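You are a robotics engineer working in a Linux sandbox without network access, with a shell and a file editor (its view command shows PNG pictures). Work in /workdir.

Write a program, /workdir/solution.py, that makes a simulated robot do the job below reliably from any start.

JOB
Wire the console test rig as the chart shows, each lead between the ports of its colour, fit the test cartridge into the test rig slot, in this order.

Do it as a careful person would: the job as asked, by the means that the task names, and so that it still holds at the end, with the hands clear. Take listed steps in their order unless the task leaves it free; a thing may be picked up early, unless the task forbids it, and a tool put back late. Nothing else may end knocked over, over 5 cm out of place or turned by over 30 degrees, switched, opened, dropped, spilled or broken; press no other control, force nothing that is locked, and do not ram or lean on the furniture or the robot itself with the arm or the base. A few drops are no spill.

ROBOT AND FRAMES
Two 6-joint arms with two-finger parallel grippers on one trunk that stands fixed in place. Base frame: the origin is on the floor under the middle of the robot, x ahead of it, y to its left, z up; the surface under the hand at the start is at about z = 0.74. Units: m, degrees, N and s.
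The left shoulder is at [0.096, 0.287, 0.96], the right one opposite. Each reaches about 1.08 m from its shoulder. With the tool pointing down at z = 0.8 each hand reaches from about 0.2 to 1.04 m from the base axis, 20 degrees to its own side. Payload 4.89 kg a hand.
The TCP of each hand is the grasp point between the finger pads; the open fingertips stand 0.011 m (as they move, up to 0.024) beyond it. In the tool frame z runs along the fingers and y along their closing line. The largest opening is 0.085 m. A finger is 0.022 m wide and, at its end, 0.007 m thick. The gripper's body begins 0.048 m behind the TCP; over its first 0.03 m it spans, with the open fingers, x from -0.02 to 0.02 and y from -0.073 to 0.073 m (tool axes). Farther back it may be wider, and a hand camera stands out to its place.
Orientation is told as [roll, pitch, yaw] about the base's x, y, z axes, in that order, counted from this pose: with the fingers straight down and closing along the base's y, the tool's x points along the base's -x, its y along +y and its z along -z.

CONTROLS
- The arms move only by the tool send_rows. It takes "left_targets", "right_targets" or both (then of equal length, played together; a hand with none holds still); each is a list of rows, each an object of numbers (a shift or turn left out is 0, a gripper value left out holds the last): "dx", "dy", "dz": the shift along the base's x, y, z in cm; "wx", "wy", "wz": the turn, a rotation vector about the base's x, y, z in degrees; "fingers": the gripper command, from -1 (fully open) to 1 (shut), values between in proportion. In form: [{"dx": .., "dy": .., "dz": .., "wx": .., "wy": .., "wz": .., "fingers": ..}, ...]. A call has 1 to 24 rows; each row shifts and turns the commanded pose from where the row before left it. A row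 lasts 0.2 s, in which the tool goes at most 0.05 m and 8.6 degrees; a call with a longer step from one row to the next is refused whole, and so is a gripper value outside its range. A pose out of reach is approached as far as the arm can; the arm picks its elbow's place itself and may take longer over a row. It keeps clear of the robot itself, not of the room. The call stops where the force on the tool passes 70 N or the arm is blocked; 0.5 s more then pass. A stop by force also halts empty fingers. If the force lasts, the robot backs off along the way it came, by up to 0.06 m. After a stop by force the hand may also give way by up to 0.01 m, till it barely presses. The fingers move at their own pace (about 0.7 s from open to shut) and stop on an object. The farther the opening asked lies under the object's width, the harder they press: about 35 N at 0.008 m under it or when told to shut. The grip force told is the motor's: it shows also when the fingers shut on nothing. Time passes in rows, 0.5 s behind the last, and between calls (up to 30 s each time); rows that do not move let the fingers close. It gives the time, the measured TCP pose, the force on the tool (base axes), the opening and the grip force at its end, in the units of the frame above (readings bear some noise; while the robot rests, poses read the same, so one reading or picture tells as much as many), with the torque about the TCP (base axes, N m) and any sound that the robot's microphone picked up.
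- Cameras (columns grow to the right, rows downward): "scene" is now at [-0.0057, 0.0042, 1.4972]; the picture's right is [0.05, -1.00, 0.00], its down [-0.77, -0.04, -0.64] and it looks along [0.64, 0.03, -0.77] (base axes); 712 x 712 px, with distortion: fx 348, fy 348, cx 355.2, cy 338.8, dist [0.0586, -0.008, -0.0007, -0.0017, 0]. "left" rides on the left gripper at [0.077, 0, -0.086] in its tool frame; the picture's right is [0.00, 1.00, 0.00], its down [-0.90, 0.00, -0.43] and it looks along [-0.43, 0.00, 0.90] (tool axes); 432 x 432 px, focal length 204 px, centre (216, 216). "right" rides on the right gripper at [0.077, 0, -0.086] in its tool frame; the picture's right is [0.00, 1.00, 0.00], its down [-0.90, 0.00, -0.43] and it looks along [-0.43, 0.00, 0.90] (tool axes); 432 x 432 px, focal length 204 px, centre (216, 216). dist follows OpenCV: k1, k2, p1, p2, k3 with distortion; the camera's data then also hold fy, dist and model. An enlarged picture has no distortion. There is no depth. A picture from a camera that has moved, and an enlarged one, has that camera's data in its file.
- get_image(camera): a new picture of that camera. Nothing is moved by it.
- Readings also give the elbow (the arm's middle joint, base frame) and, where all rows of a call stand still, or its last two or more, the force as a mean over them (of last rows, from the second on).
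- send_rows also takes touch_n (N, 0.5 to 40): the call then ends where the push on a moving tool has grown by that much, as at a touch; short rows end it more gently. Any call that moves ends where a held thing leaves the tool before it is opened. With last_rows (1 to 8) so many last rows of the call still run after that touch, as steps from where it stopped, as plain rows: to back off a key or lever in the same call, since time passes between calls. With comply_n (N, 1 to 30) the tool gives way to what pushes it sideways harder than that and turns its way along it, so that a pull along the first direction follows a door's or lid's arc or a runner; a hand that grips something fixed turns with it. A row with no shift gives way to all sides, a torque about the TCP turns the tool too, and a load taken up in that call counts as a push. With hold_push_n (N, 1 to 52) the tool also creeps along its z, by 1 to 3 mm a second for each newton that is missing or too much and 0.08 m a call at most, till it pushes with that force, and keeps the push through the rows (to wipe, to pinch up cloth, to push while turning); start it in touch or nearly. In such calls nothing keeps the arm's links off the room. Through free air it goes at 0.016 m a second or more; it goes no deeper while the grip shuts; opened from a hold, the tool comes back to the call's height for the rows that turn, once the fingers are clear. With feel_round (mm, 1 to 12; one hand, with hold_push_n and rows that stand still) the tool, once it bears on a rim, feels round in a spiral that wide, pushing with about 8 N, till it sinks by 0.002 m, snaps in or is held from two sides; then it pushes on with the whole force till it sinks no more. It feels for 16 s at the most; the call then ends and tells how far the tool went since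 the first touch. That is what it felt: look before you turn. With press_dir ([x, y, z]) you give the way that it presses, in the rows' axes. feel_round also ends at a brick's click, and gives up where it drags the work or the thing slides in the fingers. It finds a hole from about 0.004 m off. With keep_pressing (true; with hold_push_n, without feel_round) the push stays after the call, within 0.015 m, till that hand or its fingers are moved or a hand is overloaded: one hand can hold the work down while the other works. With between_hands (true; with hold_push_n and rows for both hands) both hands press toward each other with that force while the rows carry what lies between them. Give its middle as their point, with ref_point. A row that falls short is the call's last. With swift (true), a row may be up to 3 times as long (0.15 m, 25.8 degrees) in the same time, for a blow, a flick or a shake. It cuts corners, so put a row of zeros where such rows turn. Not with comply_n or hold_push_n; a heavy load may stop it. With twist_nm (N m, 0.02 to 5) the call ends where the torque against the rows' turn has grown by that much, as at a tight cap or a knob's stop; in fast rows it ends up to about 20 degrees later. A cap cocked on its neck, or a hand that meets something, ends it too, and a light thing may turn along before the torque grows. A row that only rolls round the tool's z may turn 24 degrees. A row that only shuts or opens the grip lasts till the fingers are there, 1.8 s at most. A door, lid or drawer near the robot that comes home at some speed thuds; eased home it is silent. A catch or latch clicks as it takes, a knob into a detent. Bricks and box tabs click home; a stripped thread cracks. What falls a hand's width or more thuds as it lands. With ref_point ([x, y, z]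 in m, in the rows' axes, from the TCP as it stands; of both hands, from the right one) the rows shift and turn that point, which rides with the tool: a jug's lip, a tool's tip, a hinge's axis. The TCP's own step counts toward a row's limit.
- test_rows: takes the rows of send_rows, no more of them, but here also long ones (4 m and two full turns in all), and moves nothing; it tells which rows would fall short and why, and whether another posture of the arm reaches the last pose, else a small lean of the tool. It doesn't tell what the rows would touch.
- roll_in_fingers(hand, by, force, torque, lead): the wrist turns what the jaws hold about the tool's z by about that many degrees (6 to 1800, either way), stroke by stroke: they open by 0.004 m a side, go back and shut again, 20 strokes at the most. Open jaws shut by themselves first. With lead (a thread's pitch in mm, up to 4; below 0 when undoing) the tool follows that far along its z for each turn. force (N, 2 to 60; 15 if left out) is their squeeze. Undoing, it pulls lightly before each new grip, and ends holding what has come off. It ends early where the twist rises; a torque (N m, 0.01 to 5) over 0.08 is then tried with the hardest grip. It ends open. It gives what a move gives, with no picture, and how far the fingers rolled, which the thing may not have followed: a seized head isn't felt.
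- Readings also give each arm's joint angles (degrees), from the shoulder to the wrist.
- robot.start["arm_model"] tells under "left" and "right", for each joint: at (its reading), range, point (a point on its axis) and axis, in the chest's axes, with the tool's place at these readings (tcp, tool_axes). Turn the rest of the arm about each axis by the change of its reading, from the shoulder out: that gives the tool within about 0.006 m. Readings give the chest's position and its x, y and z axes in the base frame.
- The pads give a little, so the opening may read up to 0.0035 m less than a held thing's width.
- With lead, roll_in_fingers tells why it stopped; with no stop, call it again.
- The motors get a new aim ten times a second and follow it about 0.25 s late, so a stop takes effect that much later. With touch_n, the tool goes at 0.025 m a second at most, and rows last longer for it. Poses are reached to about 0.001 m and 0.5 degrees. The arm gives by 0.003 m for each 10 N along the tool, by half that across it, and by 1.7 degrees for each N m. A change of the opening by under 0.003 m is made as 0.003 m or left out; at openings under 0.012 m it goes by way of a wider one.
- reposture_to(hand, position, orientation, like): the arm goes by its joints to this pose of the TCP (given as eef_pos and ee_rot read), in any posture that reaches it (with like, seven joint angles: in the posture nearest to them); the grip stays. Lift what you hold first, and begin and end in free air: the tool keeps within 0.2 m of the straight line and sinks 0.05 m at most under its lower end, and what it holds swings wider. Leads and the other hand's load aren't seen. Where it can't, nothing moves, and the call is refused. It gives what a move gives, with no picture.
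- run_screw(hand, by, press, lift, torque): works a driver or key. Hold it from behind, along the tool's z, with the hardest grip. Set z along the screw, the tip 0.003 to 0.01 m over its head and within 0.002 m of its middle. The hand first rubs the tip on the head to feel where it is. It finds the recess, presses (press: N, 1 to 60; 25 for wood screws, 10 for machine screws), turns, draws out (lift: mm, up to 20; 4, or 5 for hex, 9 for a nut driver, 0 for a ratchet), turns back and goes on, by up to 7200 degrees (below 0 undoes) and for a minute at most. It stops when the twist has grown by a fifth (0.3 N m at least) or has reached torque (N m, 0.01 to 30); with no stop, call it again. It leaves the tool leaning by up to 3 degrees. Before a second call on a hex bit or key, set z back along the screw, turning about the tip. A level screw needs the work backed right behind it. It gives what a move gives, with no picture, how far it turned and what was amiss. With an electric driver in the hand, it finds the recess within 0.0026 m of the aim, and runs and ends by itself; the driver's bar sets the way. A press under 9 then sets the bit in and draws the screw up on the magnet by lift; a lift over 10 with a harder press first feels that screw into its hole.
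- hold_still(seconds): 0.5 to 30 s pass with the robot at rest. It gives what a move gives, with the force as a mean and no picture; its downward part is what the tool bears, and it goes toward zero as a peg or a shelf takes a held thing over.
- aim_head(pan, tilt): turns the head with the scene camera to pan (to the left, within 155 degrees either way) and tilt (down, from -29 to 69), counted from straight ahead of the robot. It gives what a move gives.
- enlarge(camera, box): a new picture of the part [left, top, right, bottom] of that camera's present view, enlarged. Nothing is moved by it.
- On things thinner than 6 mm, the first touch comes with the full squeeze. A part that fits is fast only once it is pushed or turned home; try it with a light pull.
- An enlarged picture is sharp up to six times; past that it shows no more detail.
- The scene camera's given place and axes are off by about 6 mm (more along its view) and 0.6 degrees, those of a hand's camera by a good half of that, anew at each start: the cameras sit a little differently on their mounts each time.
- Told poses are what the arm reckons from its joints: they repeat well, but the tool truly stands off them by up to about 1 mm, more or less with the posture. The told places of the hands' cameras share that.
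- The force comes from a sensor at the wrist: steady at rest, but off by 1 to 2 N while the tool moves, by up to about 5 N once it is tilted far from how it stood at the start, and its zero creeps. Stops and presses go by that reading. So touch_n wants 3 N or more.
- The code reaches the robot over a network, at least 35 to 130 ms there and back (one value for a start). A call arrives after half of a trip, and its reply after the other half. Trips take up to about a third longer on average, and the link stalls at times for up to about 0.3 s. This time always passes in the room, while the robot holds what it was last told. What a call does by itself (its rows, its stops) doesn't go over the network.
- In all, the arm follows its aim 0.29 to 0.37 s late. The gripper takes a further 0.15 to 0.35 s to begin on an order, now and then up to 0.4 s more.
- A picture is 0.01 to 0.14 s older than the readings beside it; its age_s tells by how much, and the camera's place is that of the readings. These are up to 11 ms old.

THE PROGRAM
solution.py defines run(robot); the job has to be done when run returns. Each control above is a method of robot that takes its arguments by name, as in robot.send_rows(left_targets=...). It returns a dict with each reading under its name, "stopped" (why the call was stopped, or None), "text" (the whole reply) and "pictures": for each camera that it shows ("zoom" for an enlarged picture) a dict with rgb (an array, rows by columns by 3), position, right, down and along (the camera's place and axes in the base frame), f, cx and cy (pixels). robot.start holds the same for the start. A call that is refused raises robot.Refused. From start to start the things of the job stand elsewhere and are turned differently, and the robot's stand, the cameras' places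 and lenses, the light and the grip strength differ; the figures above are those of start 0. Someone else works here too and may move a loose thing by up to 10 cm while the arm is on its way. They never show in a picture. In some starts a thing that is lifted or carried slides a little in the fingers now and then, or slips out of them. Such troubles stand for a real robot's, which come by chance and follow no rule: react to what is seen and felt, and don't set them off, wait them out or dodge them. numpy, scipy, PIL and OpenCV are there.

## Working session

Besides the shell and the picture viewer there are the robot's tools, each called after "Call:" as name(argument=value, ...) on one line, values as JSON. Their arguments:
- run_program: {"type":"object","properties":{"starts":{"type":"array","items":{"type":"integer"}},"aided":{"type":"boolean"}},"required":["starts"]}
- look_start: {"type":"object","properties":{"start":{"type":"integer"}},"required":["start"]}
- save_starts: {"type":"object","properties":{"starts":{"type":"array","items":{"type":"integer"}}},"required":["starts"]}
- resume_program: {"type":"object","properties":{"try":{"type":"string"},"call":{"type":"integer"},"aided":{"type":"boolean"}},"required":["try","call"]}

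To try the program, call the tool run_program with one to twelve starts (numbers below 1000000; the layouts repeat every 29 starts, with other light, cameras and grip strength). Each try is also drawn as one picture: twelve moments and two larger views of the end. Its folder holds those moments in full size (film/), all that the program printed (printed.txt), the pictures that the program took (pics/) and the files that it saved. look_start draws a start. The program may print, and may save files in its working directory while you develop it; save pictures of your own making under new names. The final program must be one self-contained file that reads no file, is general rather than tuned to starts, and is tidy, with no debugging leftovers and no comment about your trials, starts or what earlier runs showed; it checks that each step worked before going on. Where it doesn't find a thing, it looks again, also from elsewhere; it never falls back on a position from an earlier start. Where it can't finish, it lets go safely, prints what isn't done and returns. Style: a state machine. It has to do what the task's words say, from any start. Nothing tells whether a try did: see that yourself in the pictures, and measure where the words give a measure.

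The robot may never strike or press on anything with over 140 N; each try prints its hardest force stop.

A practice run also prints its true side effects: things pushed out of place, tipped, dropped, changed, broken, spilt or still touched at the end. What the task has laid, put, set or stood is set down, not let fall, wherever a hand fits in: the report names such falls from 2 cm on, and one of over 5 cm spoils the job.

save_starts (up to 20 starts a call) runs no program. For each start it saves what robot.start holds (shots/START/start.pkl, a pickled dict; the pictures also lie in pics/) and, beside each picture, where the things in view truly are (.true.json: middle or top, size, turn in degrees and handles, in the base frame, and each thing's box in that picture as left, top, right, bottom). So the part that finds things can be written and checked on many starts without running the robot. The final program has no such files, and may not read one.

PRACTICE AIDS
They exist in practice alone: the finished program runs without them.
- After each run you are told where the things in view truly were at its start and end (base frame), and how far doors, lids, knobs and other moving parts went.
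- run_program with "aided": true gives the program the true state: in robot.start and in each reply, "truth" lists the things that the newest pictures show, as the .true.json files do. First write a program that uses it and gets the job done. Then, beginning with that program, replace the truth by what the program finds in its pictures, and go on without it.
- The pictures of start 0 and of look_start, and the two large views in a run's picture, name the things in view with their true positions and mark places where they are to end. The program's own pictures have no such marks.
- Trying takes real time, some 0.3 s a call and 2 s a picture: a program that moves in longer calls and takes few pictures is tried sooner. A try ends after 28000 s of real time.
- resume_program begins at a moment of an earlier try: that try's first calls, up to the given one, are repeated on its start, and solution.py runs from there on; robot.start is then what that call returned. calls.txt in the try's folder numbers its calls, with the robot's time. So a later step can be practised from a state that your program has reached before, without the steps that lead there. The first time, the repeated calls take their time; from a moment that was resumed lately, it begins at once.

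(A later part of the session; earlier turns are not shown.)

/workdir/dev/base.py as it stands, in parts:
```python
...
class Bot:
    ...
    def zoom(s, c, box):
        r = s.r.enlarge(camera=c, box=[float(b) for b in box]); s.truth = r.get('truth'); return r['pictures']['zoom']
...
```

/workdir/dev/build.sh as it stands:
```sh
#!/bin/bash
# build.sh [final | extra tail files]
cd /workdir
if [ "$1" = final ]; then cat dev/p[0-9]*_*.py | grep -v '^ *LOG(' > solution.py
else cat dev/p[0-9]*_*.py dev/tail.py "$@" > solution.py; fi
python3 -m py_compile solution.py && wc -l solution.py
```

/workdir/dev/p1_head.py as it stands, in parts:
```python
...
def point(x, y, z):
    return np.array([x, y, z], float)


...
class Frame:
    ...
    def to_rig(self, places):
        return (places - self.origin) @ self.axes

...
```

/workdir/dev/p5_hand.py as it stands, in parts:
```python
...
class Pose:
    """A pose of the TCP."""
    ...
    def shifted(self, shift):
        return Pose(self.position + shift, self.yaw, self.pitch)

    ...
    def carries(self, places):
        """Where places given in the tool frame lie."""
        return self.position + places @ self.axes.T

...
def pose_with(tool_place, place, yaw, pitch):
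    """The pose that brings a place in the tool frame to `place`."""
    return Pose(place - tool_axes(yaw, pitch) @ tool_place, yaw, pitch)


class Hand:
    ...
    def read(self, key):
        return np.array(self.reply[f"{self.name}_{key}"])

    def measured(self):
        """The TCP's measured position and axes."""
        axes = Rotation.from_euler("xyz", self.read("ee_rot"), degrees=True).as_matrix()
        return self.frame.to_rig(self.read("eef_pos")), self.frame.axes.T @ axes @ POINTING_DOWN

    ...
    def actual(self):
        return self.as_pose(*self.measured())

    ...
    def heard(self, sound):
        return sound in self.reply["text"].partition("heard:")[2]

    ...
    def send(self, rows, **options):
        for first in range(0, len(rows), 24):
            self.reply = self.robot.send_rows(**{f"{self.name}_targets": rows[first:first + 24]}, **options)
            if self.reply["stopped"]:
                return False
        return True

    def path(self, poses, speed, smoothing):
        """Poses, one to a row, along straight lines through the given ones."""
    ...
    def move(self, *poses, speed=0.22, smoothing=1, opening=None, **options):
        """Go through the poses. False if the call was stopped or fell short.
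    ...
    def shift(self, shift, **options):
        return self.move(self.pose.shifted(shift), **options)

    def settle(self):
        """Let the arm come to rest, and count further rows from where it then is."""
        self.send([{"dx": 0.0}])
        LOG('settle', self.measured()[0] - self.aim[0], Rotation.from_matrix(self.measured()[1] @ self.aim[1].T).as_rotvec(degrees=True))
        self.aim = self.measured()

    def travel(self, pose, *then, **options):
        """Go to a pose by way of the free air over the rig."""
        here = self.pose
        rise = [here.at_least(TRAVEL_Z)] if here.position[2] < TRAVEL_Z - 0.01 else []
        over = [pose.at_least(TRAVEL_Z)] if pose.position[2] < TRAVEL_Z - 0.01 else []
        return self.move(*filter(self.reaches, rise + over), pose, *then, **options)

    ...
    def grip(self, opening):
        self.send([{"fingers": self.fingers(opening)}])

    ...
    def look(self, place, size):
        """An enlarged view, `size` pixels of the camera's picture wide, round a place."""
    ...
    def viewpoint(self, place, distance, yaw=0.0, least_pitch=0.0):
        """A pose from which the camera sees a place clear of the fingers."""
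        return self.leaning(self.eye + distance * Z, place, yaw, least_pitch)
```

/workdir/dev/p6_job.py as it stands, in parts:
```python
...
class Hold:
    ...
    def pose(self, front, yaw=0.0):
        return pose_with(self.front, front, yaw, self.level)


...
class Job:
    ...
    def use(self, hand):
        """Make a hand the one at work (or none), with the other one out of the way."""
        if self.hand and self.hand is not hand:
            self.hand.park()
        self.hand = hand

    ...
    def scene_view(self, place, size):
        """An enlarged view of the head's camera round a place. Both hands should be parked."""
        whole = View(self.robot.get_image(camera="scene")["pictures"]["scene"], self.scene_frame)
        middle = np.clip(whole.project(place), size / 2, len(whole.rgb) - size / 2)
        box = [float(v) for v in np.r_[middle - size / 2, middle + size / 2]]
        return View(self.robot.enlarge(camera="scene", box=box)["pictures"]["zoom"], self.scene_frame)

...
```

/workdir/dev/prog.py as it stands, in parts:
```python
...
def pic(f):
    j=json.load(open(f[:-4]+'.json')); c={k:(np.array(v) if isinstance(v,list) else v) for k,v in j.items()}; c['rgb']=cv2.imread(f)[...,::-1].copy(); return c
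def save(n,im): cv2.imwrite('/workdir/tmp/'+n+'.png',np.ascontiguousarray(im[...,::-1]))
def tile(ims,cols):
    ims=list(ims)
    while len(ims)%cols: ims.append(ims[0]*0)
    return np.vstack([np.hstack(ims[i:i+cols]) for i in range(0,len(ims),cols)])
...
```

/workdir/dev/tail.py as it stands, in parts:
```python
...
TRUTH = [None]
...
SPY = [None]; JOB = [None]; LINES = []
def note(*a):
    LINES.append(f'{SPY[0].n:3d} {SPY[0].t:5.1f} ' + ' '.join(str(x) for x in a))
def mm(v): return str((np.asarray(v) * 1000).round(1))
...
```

View /workdir/tmp/a.png

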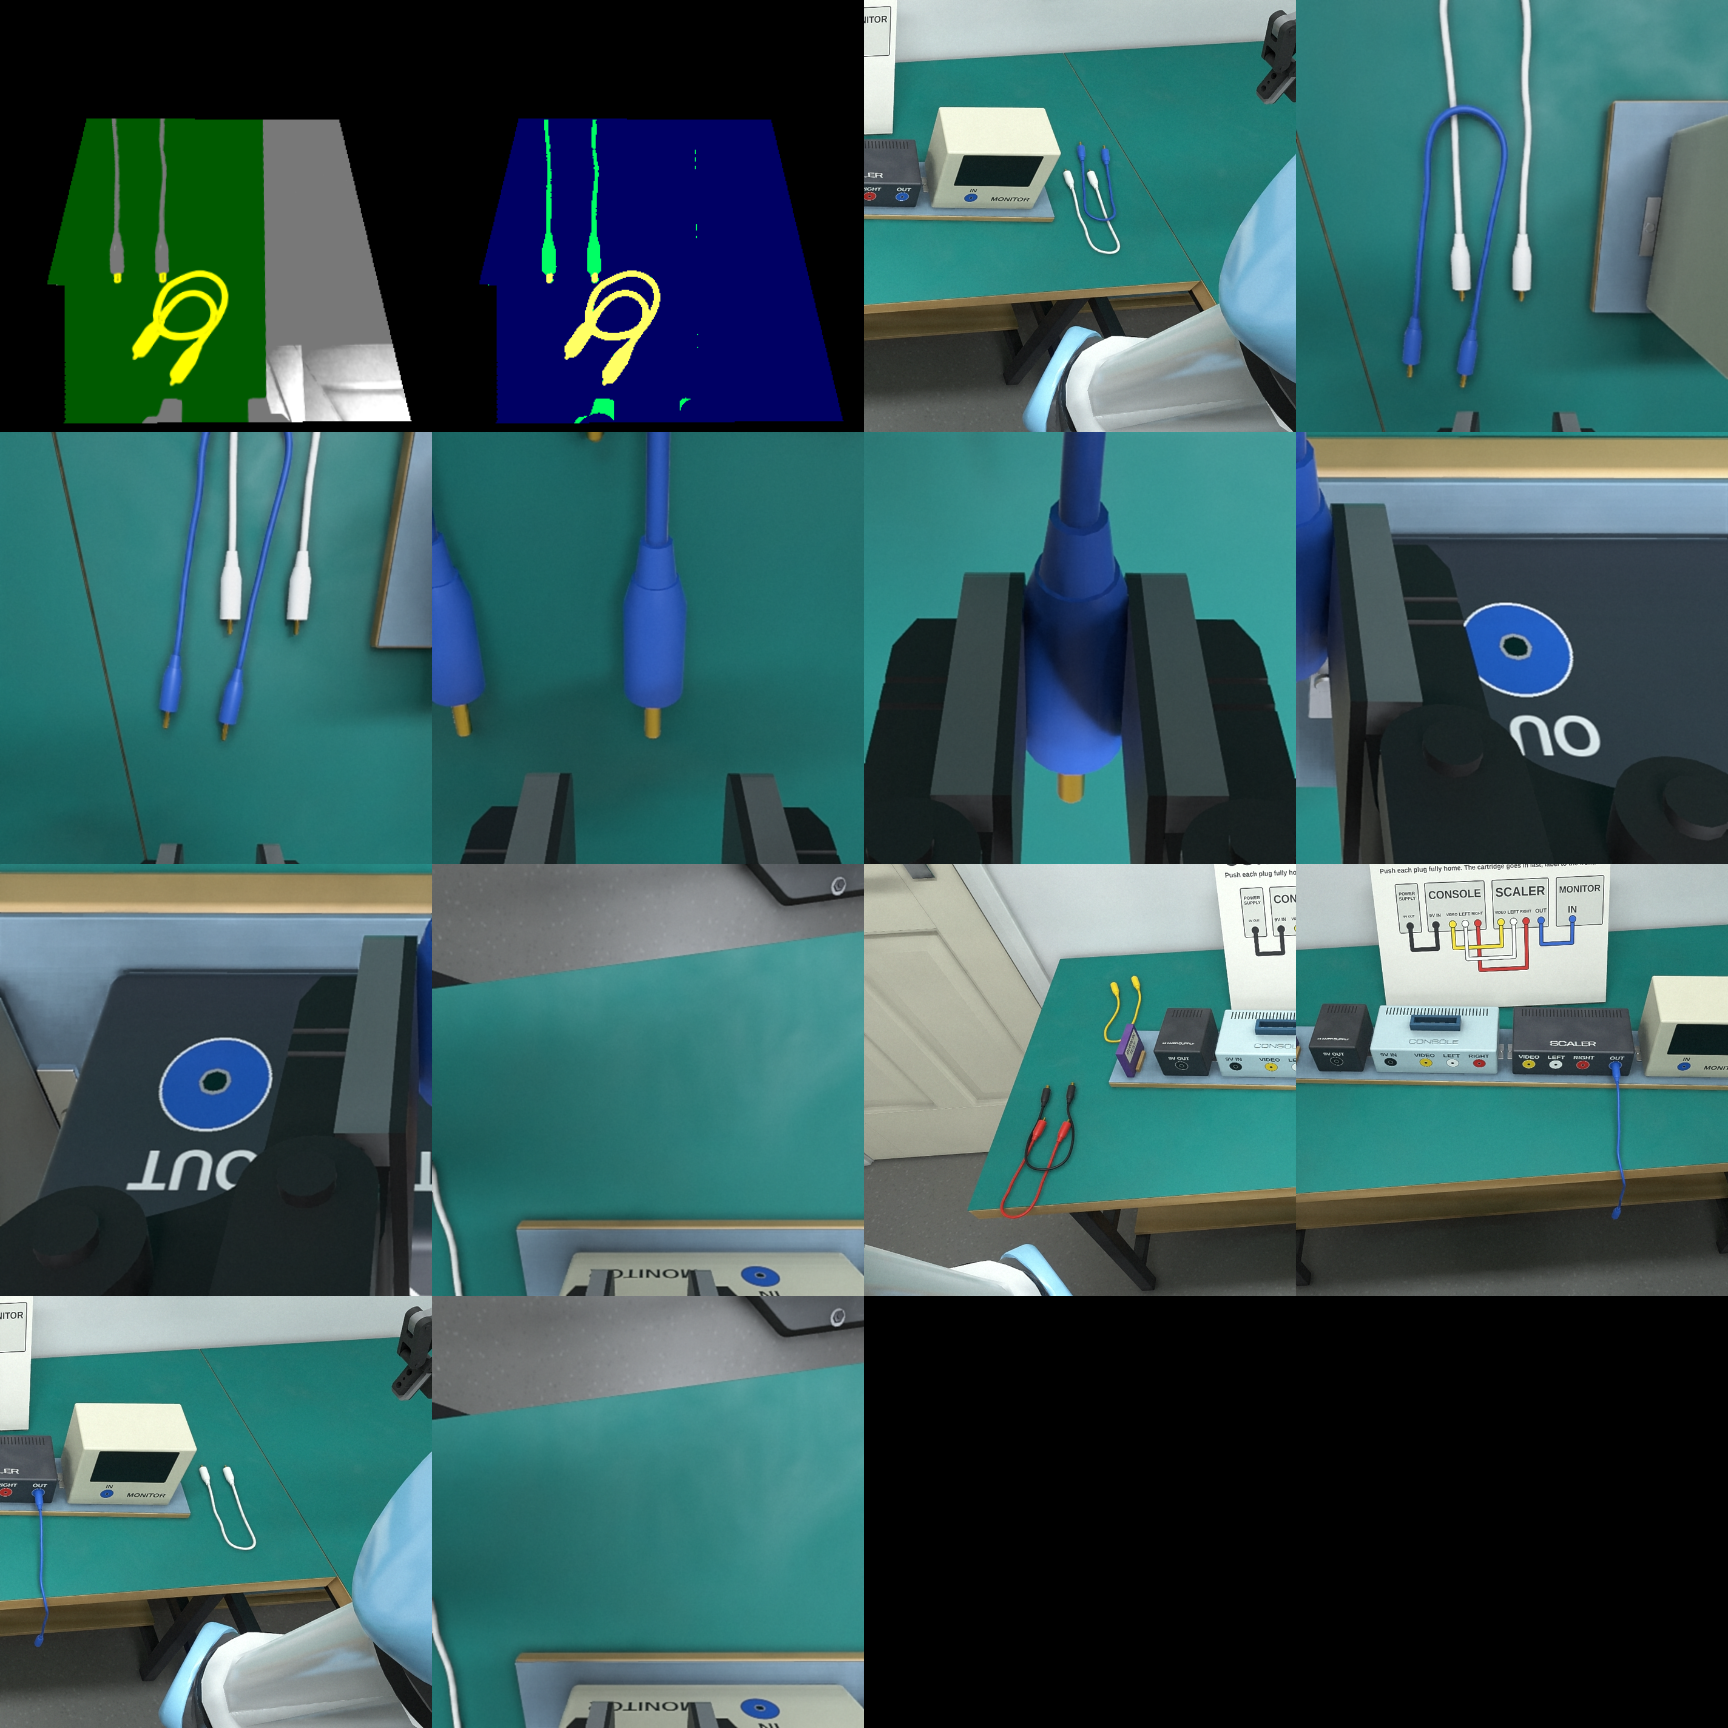

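```bash
cd /workdir; cat > dev/x2.py <<'E'

def tailtext(h): return ' / '.join(l for l in h.reply['text'].split('\n') if not l.startswith(('time_s','left_','right_','chest','head','left j','right j')))[:230]
def thing(hand, name):
    for t in TRUTH[0] or []:
        if name in t['name']: return hand.frame.to_rig(np.array(t['centre'])), t.get('yaw', 0) - hand.frame.yaw, t.get('tilt'), t.get('size')
class Trial(Job):
    def spot_leads(s): pass
    def choose_lead(s):
        s.use(s.hands[0]); h = s.hand
        C, S = point(0.035, 0.392, 0.816), point(0.0555, 0.131, 0.830)
        h.travel(h.viewpoint(S, 0.21), opening=0.04); h.look(S, 130); note('slot', thing(h, 'slot'))
        h.travel(h.viewpoint(C, 0.22)); h.look(C, 130); note('cart', thing(h, 'cartridge'))
        h.travel(h.viewpoint(C - 0.02 * Z, 0.22, 90, 25)); h.look(C - 0.02 * Z, 130)
        c = thing(h, 'cartridge')[0]
        g = Pose(point(c[0], c[1], 0.816 + 0.003))
        h.travel(g.shifted(0.04 * Z), g, speed=0.12); h.settle(); h.grip(0.0); note('w', h.width, h.actual)
        h.shift(0.09 * Z, speed=0.08); h.look(h.pose.position - 0.01 * Z, 260); note('cart', thing(h, 'cartridge'), h.actual.position)
        over = Pose(point(S[0], S[1], 0.819 + 0.09), -90)
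        h.move(over, speed=0.12); h.look(h.pose.position - 0.01 * Z, 260); note('cart', thing(h, 'cartridge'), h.actual.position)
        s.scene_view(S + 0.03 * Z, 120)
        first = True
        for kind, dx, dy, dyaw, dp in [('plain', 0, 0, 0, 0), ('plain', 1.5, 0, 0, 0), ('plain', 0, 1.5, 0, 0), ('plain', 0, 0, 2, 0), ('plain', 0, 0, 0, 3), ('plain', -2.5, 0, 0, 0), ('plain', 0, -2.5, 0, 0), ('feel', 0, 0, 0, 0), ('feel', 3, 0, 0, 0), ('feel', 0, 3, 0, 0), ('feel', -2, -2, 2, 0), ('feel', 0, 0, 0, 5)]:
            def at(z): return pose_with(0.065 * Z, point(S[0] + dx / 1000, S[1] + dy / 1000, z), -90 + dyaw, dp)
            h.move(at(0.836), speed=0.05); h.settle(); t0 = SPY[0].t
            if kind == 'plain': h.move(at(0.808), speed=0.01, touch_n=22)
            else: h.send([{'dx': 0.0}] * 5, hold_push_n=26, feel_round=5); h.aim = h.measured()
            ok = h.heard('snap') or h.heard('click')
            note('TRIAL', kind, dx, dy, dyaw, dp, ok, mm(h.actual.carries(0.065 * Z) - S), round(h.actual.pitch, 1), round(SPY[0].t - t0), tailtext(h)[:90])
            h.look(h.pose.position - 0.01 * Z, 260); r = thing(h, 'cartridge'); note('     ', mm(r[0] - S), r[1:3], 'in hand', mm((r[0] - h.actual.position) @ h.actual.axes))
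            if ok and first:
                first = False
                for f in (3, 6, 10):
                    h.shift(0.004 * Z, speed=0.004, touch_n=f); note('pull', f, h.read('force'), tailtext(h)[:60])
            h.move(at(0.840), speed=0.02)
        h.move(over, Pose(g.position + 0.09 * Z), g.shifted(0.02 * Z), speed=0.1); h.move(g.shifted(-0.003 * Z), speed=0.01, touch_n=8); h.grip(0.04); h.shift(0.06 * Z)
        return None
E
dev/build.sh dev/x2.py
```

```text
1229 solution.py
```

Call:
run_program(starts=[0,3,7,12], aided=true)

```text
start 0: the program ran to its end; ended at 195 s after 110 calls; force stops 0; side effects: none; picture: runs/013_start0/film.png
truly, at the start (base frame, m): patch lead middle [0.655, 0.533, 0.743]; power plug middle [0.749, 0.554, 0.746], turned -90.0 degrees; power plug middle [0.749, 0.512, 0.746], turned -90.0 degrees; patch lead middle [0.656, 0.601, 0.743]; phono plug middle [0.748, 0.622, 0.746], turned -90.0 degrees; phono plug middle [0.748, 0.58, 0.746], turned -90.0 degrees; patch lead middle [0.795, 0.581, 0.746]; phono plug middle [0.848, 0.573, 0.746], turned -125.0 degrees; phono plug middle [0.824, 0.539, 0.746], turned -125.0 degrees; patch lead middle [0.583, -0.475, 0.743]; phono plug middle [0.659, -0.417, 0.746], turned -65.0 degrees; phono plug middle [0.677, -0.455, 0.746], turned -65.0 degrees; patch lead middle [0.756, -0.552, 0.743]; monitor plug middle [0.84, -0.502, 0.746], turned -72.0 degrees; monitor plug middle [0.854, -0.542, 0.746], turned -72.0 degrees; test cartridge middle [0.818, 0.417, 0.785], turned -1.0 degrees
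truly, at the end (base frame, m): patch lead middle [0.655, 0.533, 0.743]; power plug middle [0.749, 0.554, 0.746], turned -90.0 degrees; power plug middle [0.749, 0.512, 0.746], turned -90.0 degrees; patch lead middle [0.656, 0.601, 0.743]; phono plug middle [0.748, 0.622, 0.746], turned -90.0 degrees; phono plug middle [0.748, 0.58, 0.746], turned -90.0 degrees; patch lead middle [0.795, 0.581, 0.746]; phono plug middle [0.848, 0.573, 0.746], turned -125.0 degrees; phono plug middle [0.824, 0.539, 0.746], turned -125.0 degrees; patch lead middle [0.583, -0.475, 0.743]; phono plug middle [0.659, -0.417, 0.746], turned -65.0 degrees; phono plug middle [0.677, -0.455, 0.746], turned -65.0 degrees; patch lead middle [0.756, -0.552, 0.743]; monitor plug middle [0.84, -0.502, 0.746], turned -72.0 degrees; monitor plug middle [0.854, -0.542, 0.746], turned -72.0 degrees; test cartridge middle [0.819, 0.418, 0.785], turned -1.0 degrees
{'survey': 1, 'find_plug': 0, 'take_plug': 0, 'push_plug': 0, 'put_down': 0, 'recover': 0, 'unplug': 0}

start 3: the program ran to its end; ended at 262 s after 107 calls; force stops 0; side effects: none; picture: runs/013_start3/film.png
truly, at the start (base frame, m): patch lead middle [0.438, 0.438, 0.743]; power plug middle [0.534, 0.436, 0.746], turned -104.0 degrees; power plug middle [0.524, 0.395, 0.746], turned -104.0 degrees; patch lead middle [0.497, 0.507, 0.743]; phono plug middle [0.59, 0.526, 0.746], turned -92.0 degrees; phono plug middle [0.589, 0.484, 0.746], turned -92.0 degrees; patch lead middle [0.742, 0.358, 0.746]; phono plug middle [0.793, 0.338, 0.746], turned -79.0 degrees; phono plug middle [0.8, 0.297, 0.746], turned -79.0 degrees; patch lead middle [0.485, -0.556, 0.743]; phono plug middle [0.575, -0.524,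 0.746], turned -83.0 degrees; phono plug middle [0.58, -0.566, 0.746], turned -83.0 degrees; patch lead middle [0.628, -0.609, 0.743]; monitor plug middle [0.704, -0.548, 0.746], turned -64.0 degrees; monitor plug middle [0.723, -0.586, 0.746], turned -64.0 degrees; test cartridge middle [0.641, 0.339, 0.785], turned 1.0 degrees
truly, at the end (base frame, m): patch lead middle [0.438, 0.438, 0.743]; power plug middle [0.534, 0.436, 0.746], turned -104.0 degrees; power plug middle [0.524, 0.395, 0.746], turned -104.0 degrees; patch lead middle [0.497, 0.507, 0.743]; phono plug middle [0.59, 0.526, 0.746], turned -92.0 degrees; phono plug middle [0.589, 0.484, 0.746], turned -92.0 degrees; patch lead middle [0.742, 0.358, 0.746]; phono plug middle [0.793, 0.338, 0.746], turned -79.0 degrees; phono plug middle [0.8, 0.297, 0.746], turned -79.0 degrees; patch lead middle [0.485, -0.556, 0.743]; phono plug middle [0.575, -0.524, 0.746], turned -83.0 degrees; phono plug middle [0.58, -0.566, 0.746], turned -83.0 degrees; patch lead middle [0.628, -0.609, 0.743]; monitor plug middle [0.704, -0.548, 0.746], turned -64.0 degrees; monitor plug middle [0.723, -0.586, 0.746], turned -64.0 degrees; test cartridge middle [0.704, 0.301, 0.789], turned 91.0 degrees
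{'survey': 1, 'find_plug': 0, 'take_plug': 0, 'push_plug': 0, 'put_down': 0, 'recover': 0, 'unplug': 0}

start 7: the program ran to its end; ended at 190 s after 110 calls; force stops 0; side effects: none; picture: runs/013_start7/film.png
truly, at the start (base frame, m): patch lead middle [0.563, 0.428, 0.743]; power plug middle [0.658, 0.441, 0.746], turned -95.0 degrees; power plug middle [0.654, 0.399, 0.746], turned -95.0 degrees; patch lead middle [0.556, 0.501, 0.743]; phono plug middle [0.648, 0.522, 0.746], turned -90.0 degrees; phono plug middle [0.648, 0.48, 0.746], turned -90.0 degrees; patch lead middle [0.796, 0.46, 0.743]; phono plug middle [0.886, 0.489, 0.746], turned -85.0 degrees; phono plug middle [0.89, 0.447, 0.746], turned -85.0 degrees; patch lead middle [0.542, -0.559, 0.745]; phono plug middle [0.635, -0.538, 0.746], turned -88.0 degrees; phono plug middle [0.636, -0.571, 0.746], turned -90.0 degrees; patch lead middle [0.615, -0.58, 0.743]; monitor plug middle [0.713, -0.573, 0.746], turned -98.0 degrees; monitor plug middle [0.706, -0.614, 0.746], turned -97.0 degrees; test cartridge middle [0.711, 0.318, 0.785], turned -1.0 degrees
truly, at the end (base frame, m): patch lead middle [0.563, 0.428, 0.743]; power plug middle [0.658, 0.441, 0.746], turned -95.0 degrees; power plug middle [0.654, 0.399, 0.746], turned -95.0 degrees; patch lead middle [0.556, 0.501, 0.743]; phono plug middle [0.648, 0.522, 0.746], turned -90.0 degrees; phono plug middle [0.648, 0.48, 0.746], turned -90.0 degrees; patch lead middle [0.796, 0.46, 0.743]; phono plug middle [0.886, 0.489, 0.746], turned -85.0 degrees; phono plug middle [0.89, 0.447, 0.746], turned -85.0 degrees; patch lead middle [0.542, -0.559, 0.745]; phono plug middle [0.635, -0.538, 0.746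], turned -88.0 degrees; phono plug middle [0.636, -0.571, 0.746], turned -90.0 degrees; patch lead middle [0.615, -0.58, 0.743]; monitor plug middle [0.713, -0.573, 0.746], turned -98.0 degrees; monitor plug middle [0.706, -0.614, 0.746], turned -97.0 degrees; test cartridge middle [0.712, 0.318, 0.785], turned -1.0 degrees
{'survey': 1, 'find_plug': 0, 'take_plug': 0, 'push_plug': 0, 'put_down': 0, 'recover': 0, 'unplug': 0}

start 12: the program ran to its end; ended at 183 s after 110 calls; force stops 0; side effects: none; picture: runs/013_start12/film.png
truly, at the start (base frame, m): patch lead middle [0.396, 0.481, 0.741]; power plug middle [0.47, 0.542, 0.746], turned -63.0 degrees; power plug middle [0.489, 0.505, 0.746], turned -63.0 degrees; patch lead middle [0.49, 0.599, 0.743]; phono plug middle [0.581, 0.626, 0.746], turned -86.0 degrees; phono plug middle [0.584, 0.584, 0.746], turned -86.0 degrees; patch lead middle [0.803, 0.447, 0.743]; phono plug middle [0.884, 0.497, 0.746], turned -71.0 degrees; phono plug middle [0.898, 0.458, 0.746], turned -71.0 degrees; patch lead middle [0.442, -0.425, 0.743]; phono plug middle [0.536, -0.413, 0.746], turned -95.0 degrees; phono plug middle [0.532, -0.455, 0.746], turned -95.0 degrees; patch lead middle [0.595, -0.471, 0.743]; monitor plug middle [0.691, -0.442, 0.746], turned -96.0 degrees; monitor plug middle [0.687, -0.483, 0.746], turned -96.0 degrees; test cartridge middle [0.651, 0.437, 0.785], turned 1.0 degrees
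truly, at the end (base frame, m): patch lead middle [0.396, 0.481, 0.741]; power plug middle [0.47, 0.542, 0.746], turned -63.0 degrees; power plug middle [0.489, 0.505, 0.746], turned -63.0 degrees; patch lead middle [0.49, 0.599, 0.743]; phono plug middle [0.581, 0.626, 0.746], turned -86.0 degrees; phono plug middle [0.584, 0.584, 0.746], turned -86.0 degrees; patch lead middle [0.803, 0.447, 0.743]; phono plug middle [0.884, 0.497, 0.746], turned -71.0 degrees; phono plug middle [0.898, 0.458, 0.746], turned -71.0 degrees; patch lead middle [0.442, -0.425, 0.743]; phono plug middle [0.536, -0.413, 0.746], turned -95.0 degrees; phono plug middle [0.532, -0.455, 0.746], turned -95.0 degrees; patch lead middle [0.595, -0.471, 0.743]; monitor plug middle [0.691, -0.442, 0.746], turned -96.0 degrees; monitor plug middle [0.687, -0.483, 0.746], turned -96.0 degrees; test cartridge middle [0.652, 0.438, 0.785], turned 1.0 degrees
{'survey': 1, 'find_plug': 0, 'take_plug': 0, 'push_plug': 0, 'put_down': 0, 'recover': 0, 'unplug': 0}
```

```bash
cd /workdir; for s in 3 0; do sed -n '/ slot /,$p' runs/013_start$s/log.txt | grep -vE "settle|heard snap|sank and" | sed 's/np.float64//g; s/stopped in row.*//' | cut -c1-190; done; for s in 7 12; do grep -E "TRIAL| slot| cart|thud" runs/013_start$s/log.txt | sed 's/np.float64//g' | cut -c1-100; done; cd dev; python3 - <<'E'
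from prog import *
ims=[]
for s in (3,0):
    fs=sorted(glob.glob(f'../runs/013_start{s}/pics/*zoom.png'),key=lambda f:int(os.path.basename(f).split('_')[0]))
    ims+=[cv2.resize(pic(f)['rgb'],(432,432)) for f in fs[11:19 if s==3 else 15]]
save('a',tile(ims,4))
E
```

```text
 30  55.6 slot None
 32  58.5 cart (array([0.0302, 0.3933, 0.7861]), (-0.23004959078560727), 0, [0.07, 0.012, 0.062])
 37  69.7 w 0.012 Pose(position=array([0.0296, 0.3946, 0.8192]), yaw=(0.06995040921439255), pitch=(2.8304473878137586e-19))
 39  71.7 cart (array([0.0302, 0.3943, 0.8771]), (-0.23004959078560727), 1, [0.07, 0.012, 0.062]) [0.0294 0.3947 0.9097]
 40  73.1 STOP 
 40  73.1 MOVE left False [-18.9 191.1   0.6] 65.5 Pose(position=array([0.0555, 0.131 , 0.909 ]), yaw=-90, pitch=0.0)
 41  73.1 cart (array([0.0924, 0.3539, 0.7901]), (89.76995040921439), 90, [0.07, 0.012, 0.062]) [0.0366 0.3221 0.9096]
 46  83.0 TRIAL plain 0 0 0 0 False [  0.1   0.2 -22.1] 0.1 4 
 47  83.0       [ 36.9 222.9 -39.9] ((89.76995040921439), 90) in hand [222.6  37.4  82.4]
 51  91.2 TRIAL plain 1.5 0 0 0 False [  2.2  -0.9 -21.9] -0.0 4 
 52  91.2       [ 36.9 222.9 -39.9] ((89.76995040921439), 90) in hand [224.   33.4  83. ]
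 56  99.5 TRIAL plain 0 1.5 0 0 False [ -0.8   2.4 -22.2] -0.3 4 
 57  99.5       [ 36.9 222.9 -39.9] ((89.76995040921439), 90) in hand [220.4  37.5  83.9]
 61 107.8 TRIAL plain 0 0 2 0 False [  0.6   0.3 -22.7] 0.2 4 
 62 107.8       [ 36.9 222.9 -39.9] ((89.76995040921439), 90) in hand [221.2  44.3  81.4]
 66 116.0 TRIAL plain 0 0 0 3 False [  0.7  -0.  -22.2] 3.3 4 
 67 116.0       [ 36.9 222.9 -39.9] ((89.76995040921439), 90) in hand [223.6  36.   69.8]
 71 124.1 TRIAL plain -2.5 0 0 0 False [ -2.    0.1 -23. ] 0.2 4 
 72 124.1       [ 36.9 222.9 -39.9] ((89.76995040921439), 90) in hand [222.9  38.8  81.1]
 76 132.3 TRIAL plain 0 -2.5 0 0 False [ -1.   -2.4 -21.4] 0.2 4 
 77 132.3       [ 36.9 222.9 -39.9] ((89.76995040921439), 90) in hand [225.3  37.8  82.7]
 81 157.5 TRIAL feel 0 0 0 0 False [  1.1  -0.7 -45.8] 0.2 20 the left tool went since the first touch: [0.0016, -0.0008, 0.0001]
 82 157.5       [ 36.9 222.9 -39.9] ((89.76995040921439), 90) in hand [223.4  36.8  58.3]
 83 161.2 MOVE left True [ 6.2  1.9 -0.9] 0.8 Pose(position=array([0.0555, 0.131 , 0.905 ]), yaw=-90, pitch=0)
 84 162.1 MOVE left True [ 6.3  1.8 -1.4] 0.8 Pose(position=array([0.0585, 0.131 , 0.901 ]), yaw=-90, pitch=0)
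 86 183.0 TRIAL feel 3 0 0 0 False [  7.    2.2 -40.4] 0.0 20 the left tool went since the first touch: [-0.0024, -0.0004, 0.0]
 87 183.0       [ 36.9 222.9 -39.9] ((89.76995040921439), 90) in hand [220.6  30.6  64.5]
 88 186.4 MOVE left True [-1.6  0.6 -3.5] 0.4 Pose(position=array([0.0585, 0.131 , 0.905 ]), yaw=-90, pitch=0)
 89 187.3 MOVE left True [-1.4  0.6 -3.3] 0.4 Pose(position=array([0.0555, 0.134 , 0.901 ]), yaw=-90, pitch=0)
 91 209.2 TRIAL feel 0 3 0 0 False [  1.    0.8 -46.1] -0.5 21 the left tool went since the first touch: [0.0012, -0.003, 0.0]
 92 209.2       [ 36.9 222.9 -39.9] ((89.76995040921439), 90) in hand [222.3  35.   60.7]
 93 213.1 MOVE left True [-1.2 -0.9 -4.3] 0.3 Pose(position=array([0.0555, 0.134 , 0.905 ]), yaw=-90, pitch=0)
 94 214.0 MOVE left True [-1.1 -0.2 -3.9] 0.5 Pose(position=array([0.0535, 0.129 , 0.901 ]), yaw=-88, pitch=0)
 96 222.1 TRIAL feel -2 -2 2 0 False [  0.3  -2.9 -46. ] -0.2 7 the left tool went since the first touch: [0.0032, -0.0007, -0.0057] / 
 97 222.1       [ 36.9 222.9 -39.9] ((89.76995040921439), 90) in hand [224.6  43.5  59.7]
101 248.2 TRIAL feel 0 0 0 5 False [ -0.2  -4.8 -45.4] 4.9 20 the left tool went since the first touch: [-0.0003, -0.0012, 0.0]
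102 248.2       [ 36.9 222.9 -39.9] ((89.76995040921439), 90) in hand [226.3  37.9  40.1]
103 251.9 MOVE left True [-3.2  0.7 -3.4] 0.6 Pose(position=array([0.0555, 0.1367, 0.9048]), yaw=-90, pitch=5)
104 256.4 MOVE left True [-3.6  0.9 -4. ] 0.5 Pose(position=array([0.0302, 0.3933, 0.839 ]), yaw=0.0, pitch=0.0)
105 259.5 MOVE left True [-3.1  0.9 -3.2] 0.5 Pose(position=array([0.0302, 0.3933, 0.816 ]), yaw=0.0, pitch=0.0)
107 262.2 MOVE left True [-3.4  1.  -3.3] 0.5 Pose(position=array([0.0302, 0.3933, 0.876 ]), yaw=(8.881784197001252e-16), pitch=(0.0))
 30  57.2 slot None
 32  59.4 cart (array([0.0295, 0.3934, 0.7836]), (-0.2943877107615014), 0, [0.07, 0.012, 0.062])
 37  70.0 w 0.012 Pose(position=array([0.0294, 0.395 , 0.8199]), yaw=(-0.0943877107615021), pitch=(0.20000000000000007))
 39  72.0 cart (array([0.0295, 0.3944, 0.8736]), (-0.2943877107615014), 1, [0.07, 0.012, 0.062]) [0.0298 0.395  0.9098]
 41  75.4 cart (array([0.0558, 0.1307, 0.8716]), (-89.2943877107615), 1, [0.07, 0.012, 0.062]) [0.0553 0.1308 0.9082]
 46  81.5 MOVE left True [-0.3  0.7  8.5] 0.2 Pose(position=array([0.0555, 0.131 , 0.873 ]), yaw=-90, pitch=0)
 46  81.5 TRIAL plain 0 0 0 0 True [ -0.3   0.7 -13.5] -0.0 4 heard: snap
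 47  81.5       [-0.7  0.7 15.6] ((-89.2943877107615), 1) in hand [-0.  -0.4 35.9]
 48  83.7 MOVE left True [-0.3  0.8 -4. ] 0.2 Pose(position=array([0.0554, 0.131 , 0.8855]), yaw=(-90.0), pitch=(0.0))
 48  83.7 pull 3 [-2.7  1.2  9.3] 
 49  85.7 MOVE left True [-0.3  0.8 -7.9] 0.2 Pose(position=array([0.0554, 0.131 , 0.8895]), yaw=(-90.0), pitch=(0.0))
 49  85.7 pull 6 [-0.7  0.3  2.6] 
 50  87.8 MOVE left True [ -0.3   0.8 -11.9] 0.2 Pose(position=array([0.0554, 0.131 , 0.8935]), yaw=(-90.0), pitch=(0.0))
 50  87.8 pull 10 [-0.1  0.4 -8. ] 
 51  89.8 heard pop
 51  89.8 MOVE left True [ 0.2 -0.   3.4] 0.2 Pose(position=array([0.0555, 0.131 , 0.905 ]), yaw=-90, pitch=0)
 52  90.8 MOVE left True [0.3 0.1 3.7] 0.2 Pose(position=array([0.057, 0.131, 0.901]), yaw=-90, pitch=0)
 54  95.8 MOVE left True [-1.5  0.5  8.5] 0.4 Pose(position=array([0.057, 0.131, 0.873]), yaw=-90, pitch=0)
 54  95.8 TRIAL plain 1.5 0 0 0 True [ -0.    0.5 -13.5] 0.0 4 heard: snap
 55  95.8       [ 0.3  0.7 15.6] ((-90.2943877107615), 1) in hand [ 0.2  0.3 35.9]
 56  98.0 heard pop
 56  98.0 MOVE left True [-0.2  0.4 -9.5] 0.3 Pose(position=array([0.057, 0.131, 0.905]), yaw=-90, pitch=0)
 59 103.9 MOVE left True [-0.  -0.8  8.7] 0.1 Pose(position=array([0.0555, 0.1325, 0.873 ]), yaw=-90, pitch=0)
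 59 103.9 TRIAL plain 0 1.5 0 0 True [ -0.    0.7 -13.3] 0.0 4 heard: snap
 60 103.9       [-0.7  0.7 15.6] ((-90.2943877107615), 1) in hand [-0.  -0.7 36.1]
 61 106.1 heard pop
 61 106.1 MOVE left True [ 0.9 -0.6 -8.3] 0.3 Pose(position=array([0.0555, 0.1325, 0.905 ]), yaw=-90, pitch=0)
 64 111.8 MOVE left True [-0.5  0.5  8.5] 0.6 Pose(position=array([0.0555, 0.131 , 0.873 ]), yaw=-88, pitch=0)
 64 111.8 TRIAL plain 0 0 2 0 True [ -0.5   0.6 -13.5] -0.1 4 heard: snap
 65 111.8       [-0.7  0.7 15.6] ((-89.2943877107615), 0) in hand [ 0.1 -0.2 35.9]
 66 113.9 heard pop
 66 113.9 MOVE left True [-0.2  0.4 -6.9] 0.1 Pose(position=array([0.0555, 0.131 , 0.905 ]), yaw=-88, pitch=0)
 67 115.0 MOVE left True [-0.5  0.6 -7.3] 0.3 Pose(position=array([0.0555, 0.1344, 0.9009]), yaw=-90, pitch=3)
 69 119.0 TRIAL plain 0 0 0 3 True [ -0.4   0.3 -12.2] 2.8 3 heard: snap / 
 70 119.0       [-0.8  1.7 16.6] ((-90.2943877107615), 3) in hand [-0.  -0.4 36.1]
 71 121.2 heard pop
 74 126.9 MOVE left True [1.1 0.7 8.5] 1.0 Pose(position=array([0.053, 0.131, 0.873]), yaw=-90, pitch=0)
 74 126.9 TRIAL plain -2.5 0 0 0 True [ -1.4   0.6 -13.5] 0.1 4 heard: snap
 75 126.9       [-0.7  0.7 15.6] ((-90.2943877107615), 1) in hand [ 0.1  0.7 35.9]
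 76 129.0 heard pop
 76 129.0 MOVE left True [-1.4  0.2 -8.8] 0.4 Pose(position=array([0.053, 0.131, 0.905]), yaw=-90, pitch=0)
 79 134.7 MOVE left True [-0.   2.6  8.5] 0.6 Pose(position=array([0.0555, 0.1285, 0.873 ]), yaw=-90, pitch=0)
 79 134.7 TRIAL plain 0 -2.5 0 0 True [ -0.    0.3 -13.5] -0.2 4 heard: snap
 80 134.7       [-0.7  0.7 15.6] ((-90.2943877107615), 1) in hand [ 0.5 -0.7 35.9]
 81 136.9 heard pop
 81 136.9 MOVE left True [ 0.1  0.4 -9.1] 0.6 Pose(position=array([0.0555, 0.1285, 0.905 ]), yaw=-90, pitch=0)
 84 143.3 TRIAL feel 0 0 0 0 True [  0.3   0.6 -13.7] -0.0 4 the left tool went since the first touch: [0.0007, 0.0006, -0.0088] / heard: snap / stoppe
 85 143.3       [ 0.3  0.7 15.6] ((-90.2943877107615), 1) in hand [ 0.1 -0.  35.7]
 86 145.5 heard pop
 89 153.3 TRIAL feel 3 0 0 0 True [  0.6   0.3 -13.5] 0.1 6 the left tool went since the first touch: [-0.0028, 0.0007, -0.014] / heard: snap / stoppe
 90 153.3       [ 0.3  0.7 15.6] ((-90.2943877107615), 1) in hand [ 0.4 -0.3 35.9]
 91 155.5 heard pop
 94 165.0 TRIAL feel 0 3 0 0 True [  0.2   0.3 -13.5] 0.2 7 the left tool went since the first touch: [-0.0001, -0.0011, -0.0117] / heard: snap / stop
 95 165.0       [ 0.3  0.7 15.6] ((-89.2943877107615), 1) in hand [ 0.3  0.1 35.9]
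 96 167.2 heard pop
 99 173.8 TRIAL feel -2 -2 2 0 True [ -0.4   0.6 -13.9] -0.0 5 the left tool went since the first touch: [0.0005, 0.0012, -0.0117] / heard: snap / stoppe
100 173.8       [-0.7  0.7 15.6] ((-89.2943877107615), 0) in hand [ 0.1 -0.3 35.5]
101 176.1 heard pop
104 182.4 TRIAL feel 0 0 0 5 False [-0.2 -0.  -9.4] 5.5 4 the left tool went since the first touch: [-0.0002, 0.0009, -0.0069] / 
105 182.4       [ 0.2  3.7 19.6] ((-90.2943877107615), 6) in hand [ 0.9  0.4 35.8]
108 192.2 MOVE left True [0.3 0.5 3.3] 0.2 Pose(position=array([0.0295, 0.3934, 0.816 ]), yaw=0.0, pitch=0.0)
 30  55.7 slot None
 32  57.8 cart (array([0.0312, 0.3938, 0.7842]), (0.23931154010809785), 0, [0.07, 0.012, 0.062])
 39  70.0 cart (array([0.0302, 0.3927, 0.8742]), (0.23931154010809785), 0, [0.07, 0.012, 0.062]) [0.
 41  73.3 cart (array([0.0559, 0.1302, 0.8752]), (-89.7606884598919), 0, [0.07, 0.012, 0.062]) [0.05
 46  79.4 TRIAL plain 0 0 0 0 True [  0.4   0.4 -15.4] -0.2 4 heard: snap
 54  92.7 TRIAL plain 1.5 0 0 0 True [  1.    0.2 -15.2] -0.1 4 heard: snap
 59 101.0 TRIAL plain 0 1.5 0 0 True [  0.3   0.5 -15.1] 0.1 4 heard: snap
 64 109.3 TRIAL plain 0 0 2 0 True [  0.8   0.3 -15.2] -0.2 4 heard: snap
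 69 117.9 TRIAL plain 0 0 0 3 True [  0.8   0.2 -13.9] 2.7 4 heard: snap / stopped in row 15 (left h
 74 124.8 TRIAL plain -2.5 0 0 0 False [-2.1 -0.1 -1.8] 0.2 3 stopped in row 11 (left hand): the for
 79 131.8 TRIAL plain 0 -2.5 0 0 True [  0.4   0.1 -15.1] -0.5 4 heard: snap
 84 140.6 TRIAL feel 0 0 0 0 True [  0.4   0.4 -15.5] -0.1 4 the left tool went since the first touc
 89 148.7 TRIAL feel 3 0 0 0 True [  1.7   0.4 -15.4] -0.1 4 the left tool went since the first touc
 94 158.2 TRIAL feel 0 3 0 0 True [  0.1   0.2 -15.5] 0.2 5 the left tool went since the first touch
 99 168.9 TRIAL feel -2 -2 2 0 True [  0.4   0.1 -15.6] 0.0 6 the left tool went since the first tou
104 176.8 TRIAL feel 0 0 0 5 False [  0.6  -0.2 -10.9] 5.6 4 the left tool went since the first touc
 30  52.1 slot None
 32  55.0 cart (array([0.0301, 0.3928, 0.7855]), (0.17431637934100241), 0, [0.07, 0.012, 0.062])
 39  67.9 cart (array([0.0301, 0.3928, 0.8755]), (0.17431637934100241), 0, [0.07, 0.012, 0.062]) [0.
 41  71.1 cart (array([0.0553, 0.1294, 0.8755]), (-89.82568362065899), 0, [0.07, 0.012, 0.062]) [0.0
 46  76.9 TRIAL plain 0 0 0 0 True [  0.2   1.1 -13.8] -0.1 4 heard: snap
 54  90.0 TRIAL plain 1.5 0 0 0 True [  0.4   1.1 -13.6] -0.2 4 heard: snap
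 59  97.3 TRIAL plain 0 1.5 0 0 True [ -0.2   1.1 -13.5] 0.0 4 heard: snap
 64 104.0 TRIAL plain 0 0 2 0 False [-0.1  1.  -3.9] 0.1 3 stopped in row 11 (left hand): the force 
 69 111.0 TRIAL plain 0 0 0 3 True [ -0.    0.7 -12.3] 2.6 4 heard: snap / stopped in row 15 (left h
 74 118.3 TRIAL plain -2.5 0 0 0 True [ -0.6   0.9 -13.7] -0.1 4 heard: snap
 79 124.8 TRIAL plain 0 -2.5 0 0 False [ 0.7 -2.7  0. ] 0.4 3 stopped in row 10 (left hand): the for
 84 132.4 TRIAL feel 0 0 0 0 True [ -0.5   1.  -13.7] -0.2 4 the left tool went since the first touc
 89 142.1 TRIAL feel 3 0 0 0 True [  0.6   1.  -13.7] -0.2 6 the left tool went since the first touc
 94 149.8 TRIAL feel 0 3 0 0 True [  0.7   1.1 -13.7] -0.2 4 the left tool went since the first touc
 99 159.7 TRIAL feel -2 -2 2 0 True [ -0.6   1.  -14. ] -0.3 6 the left tool went since the first to
104 171.2 TRIAL feel 0 0 0 5 False [-2.3  0.8 -8.6] 5.4 8 the left tool went since the first touch: 
```

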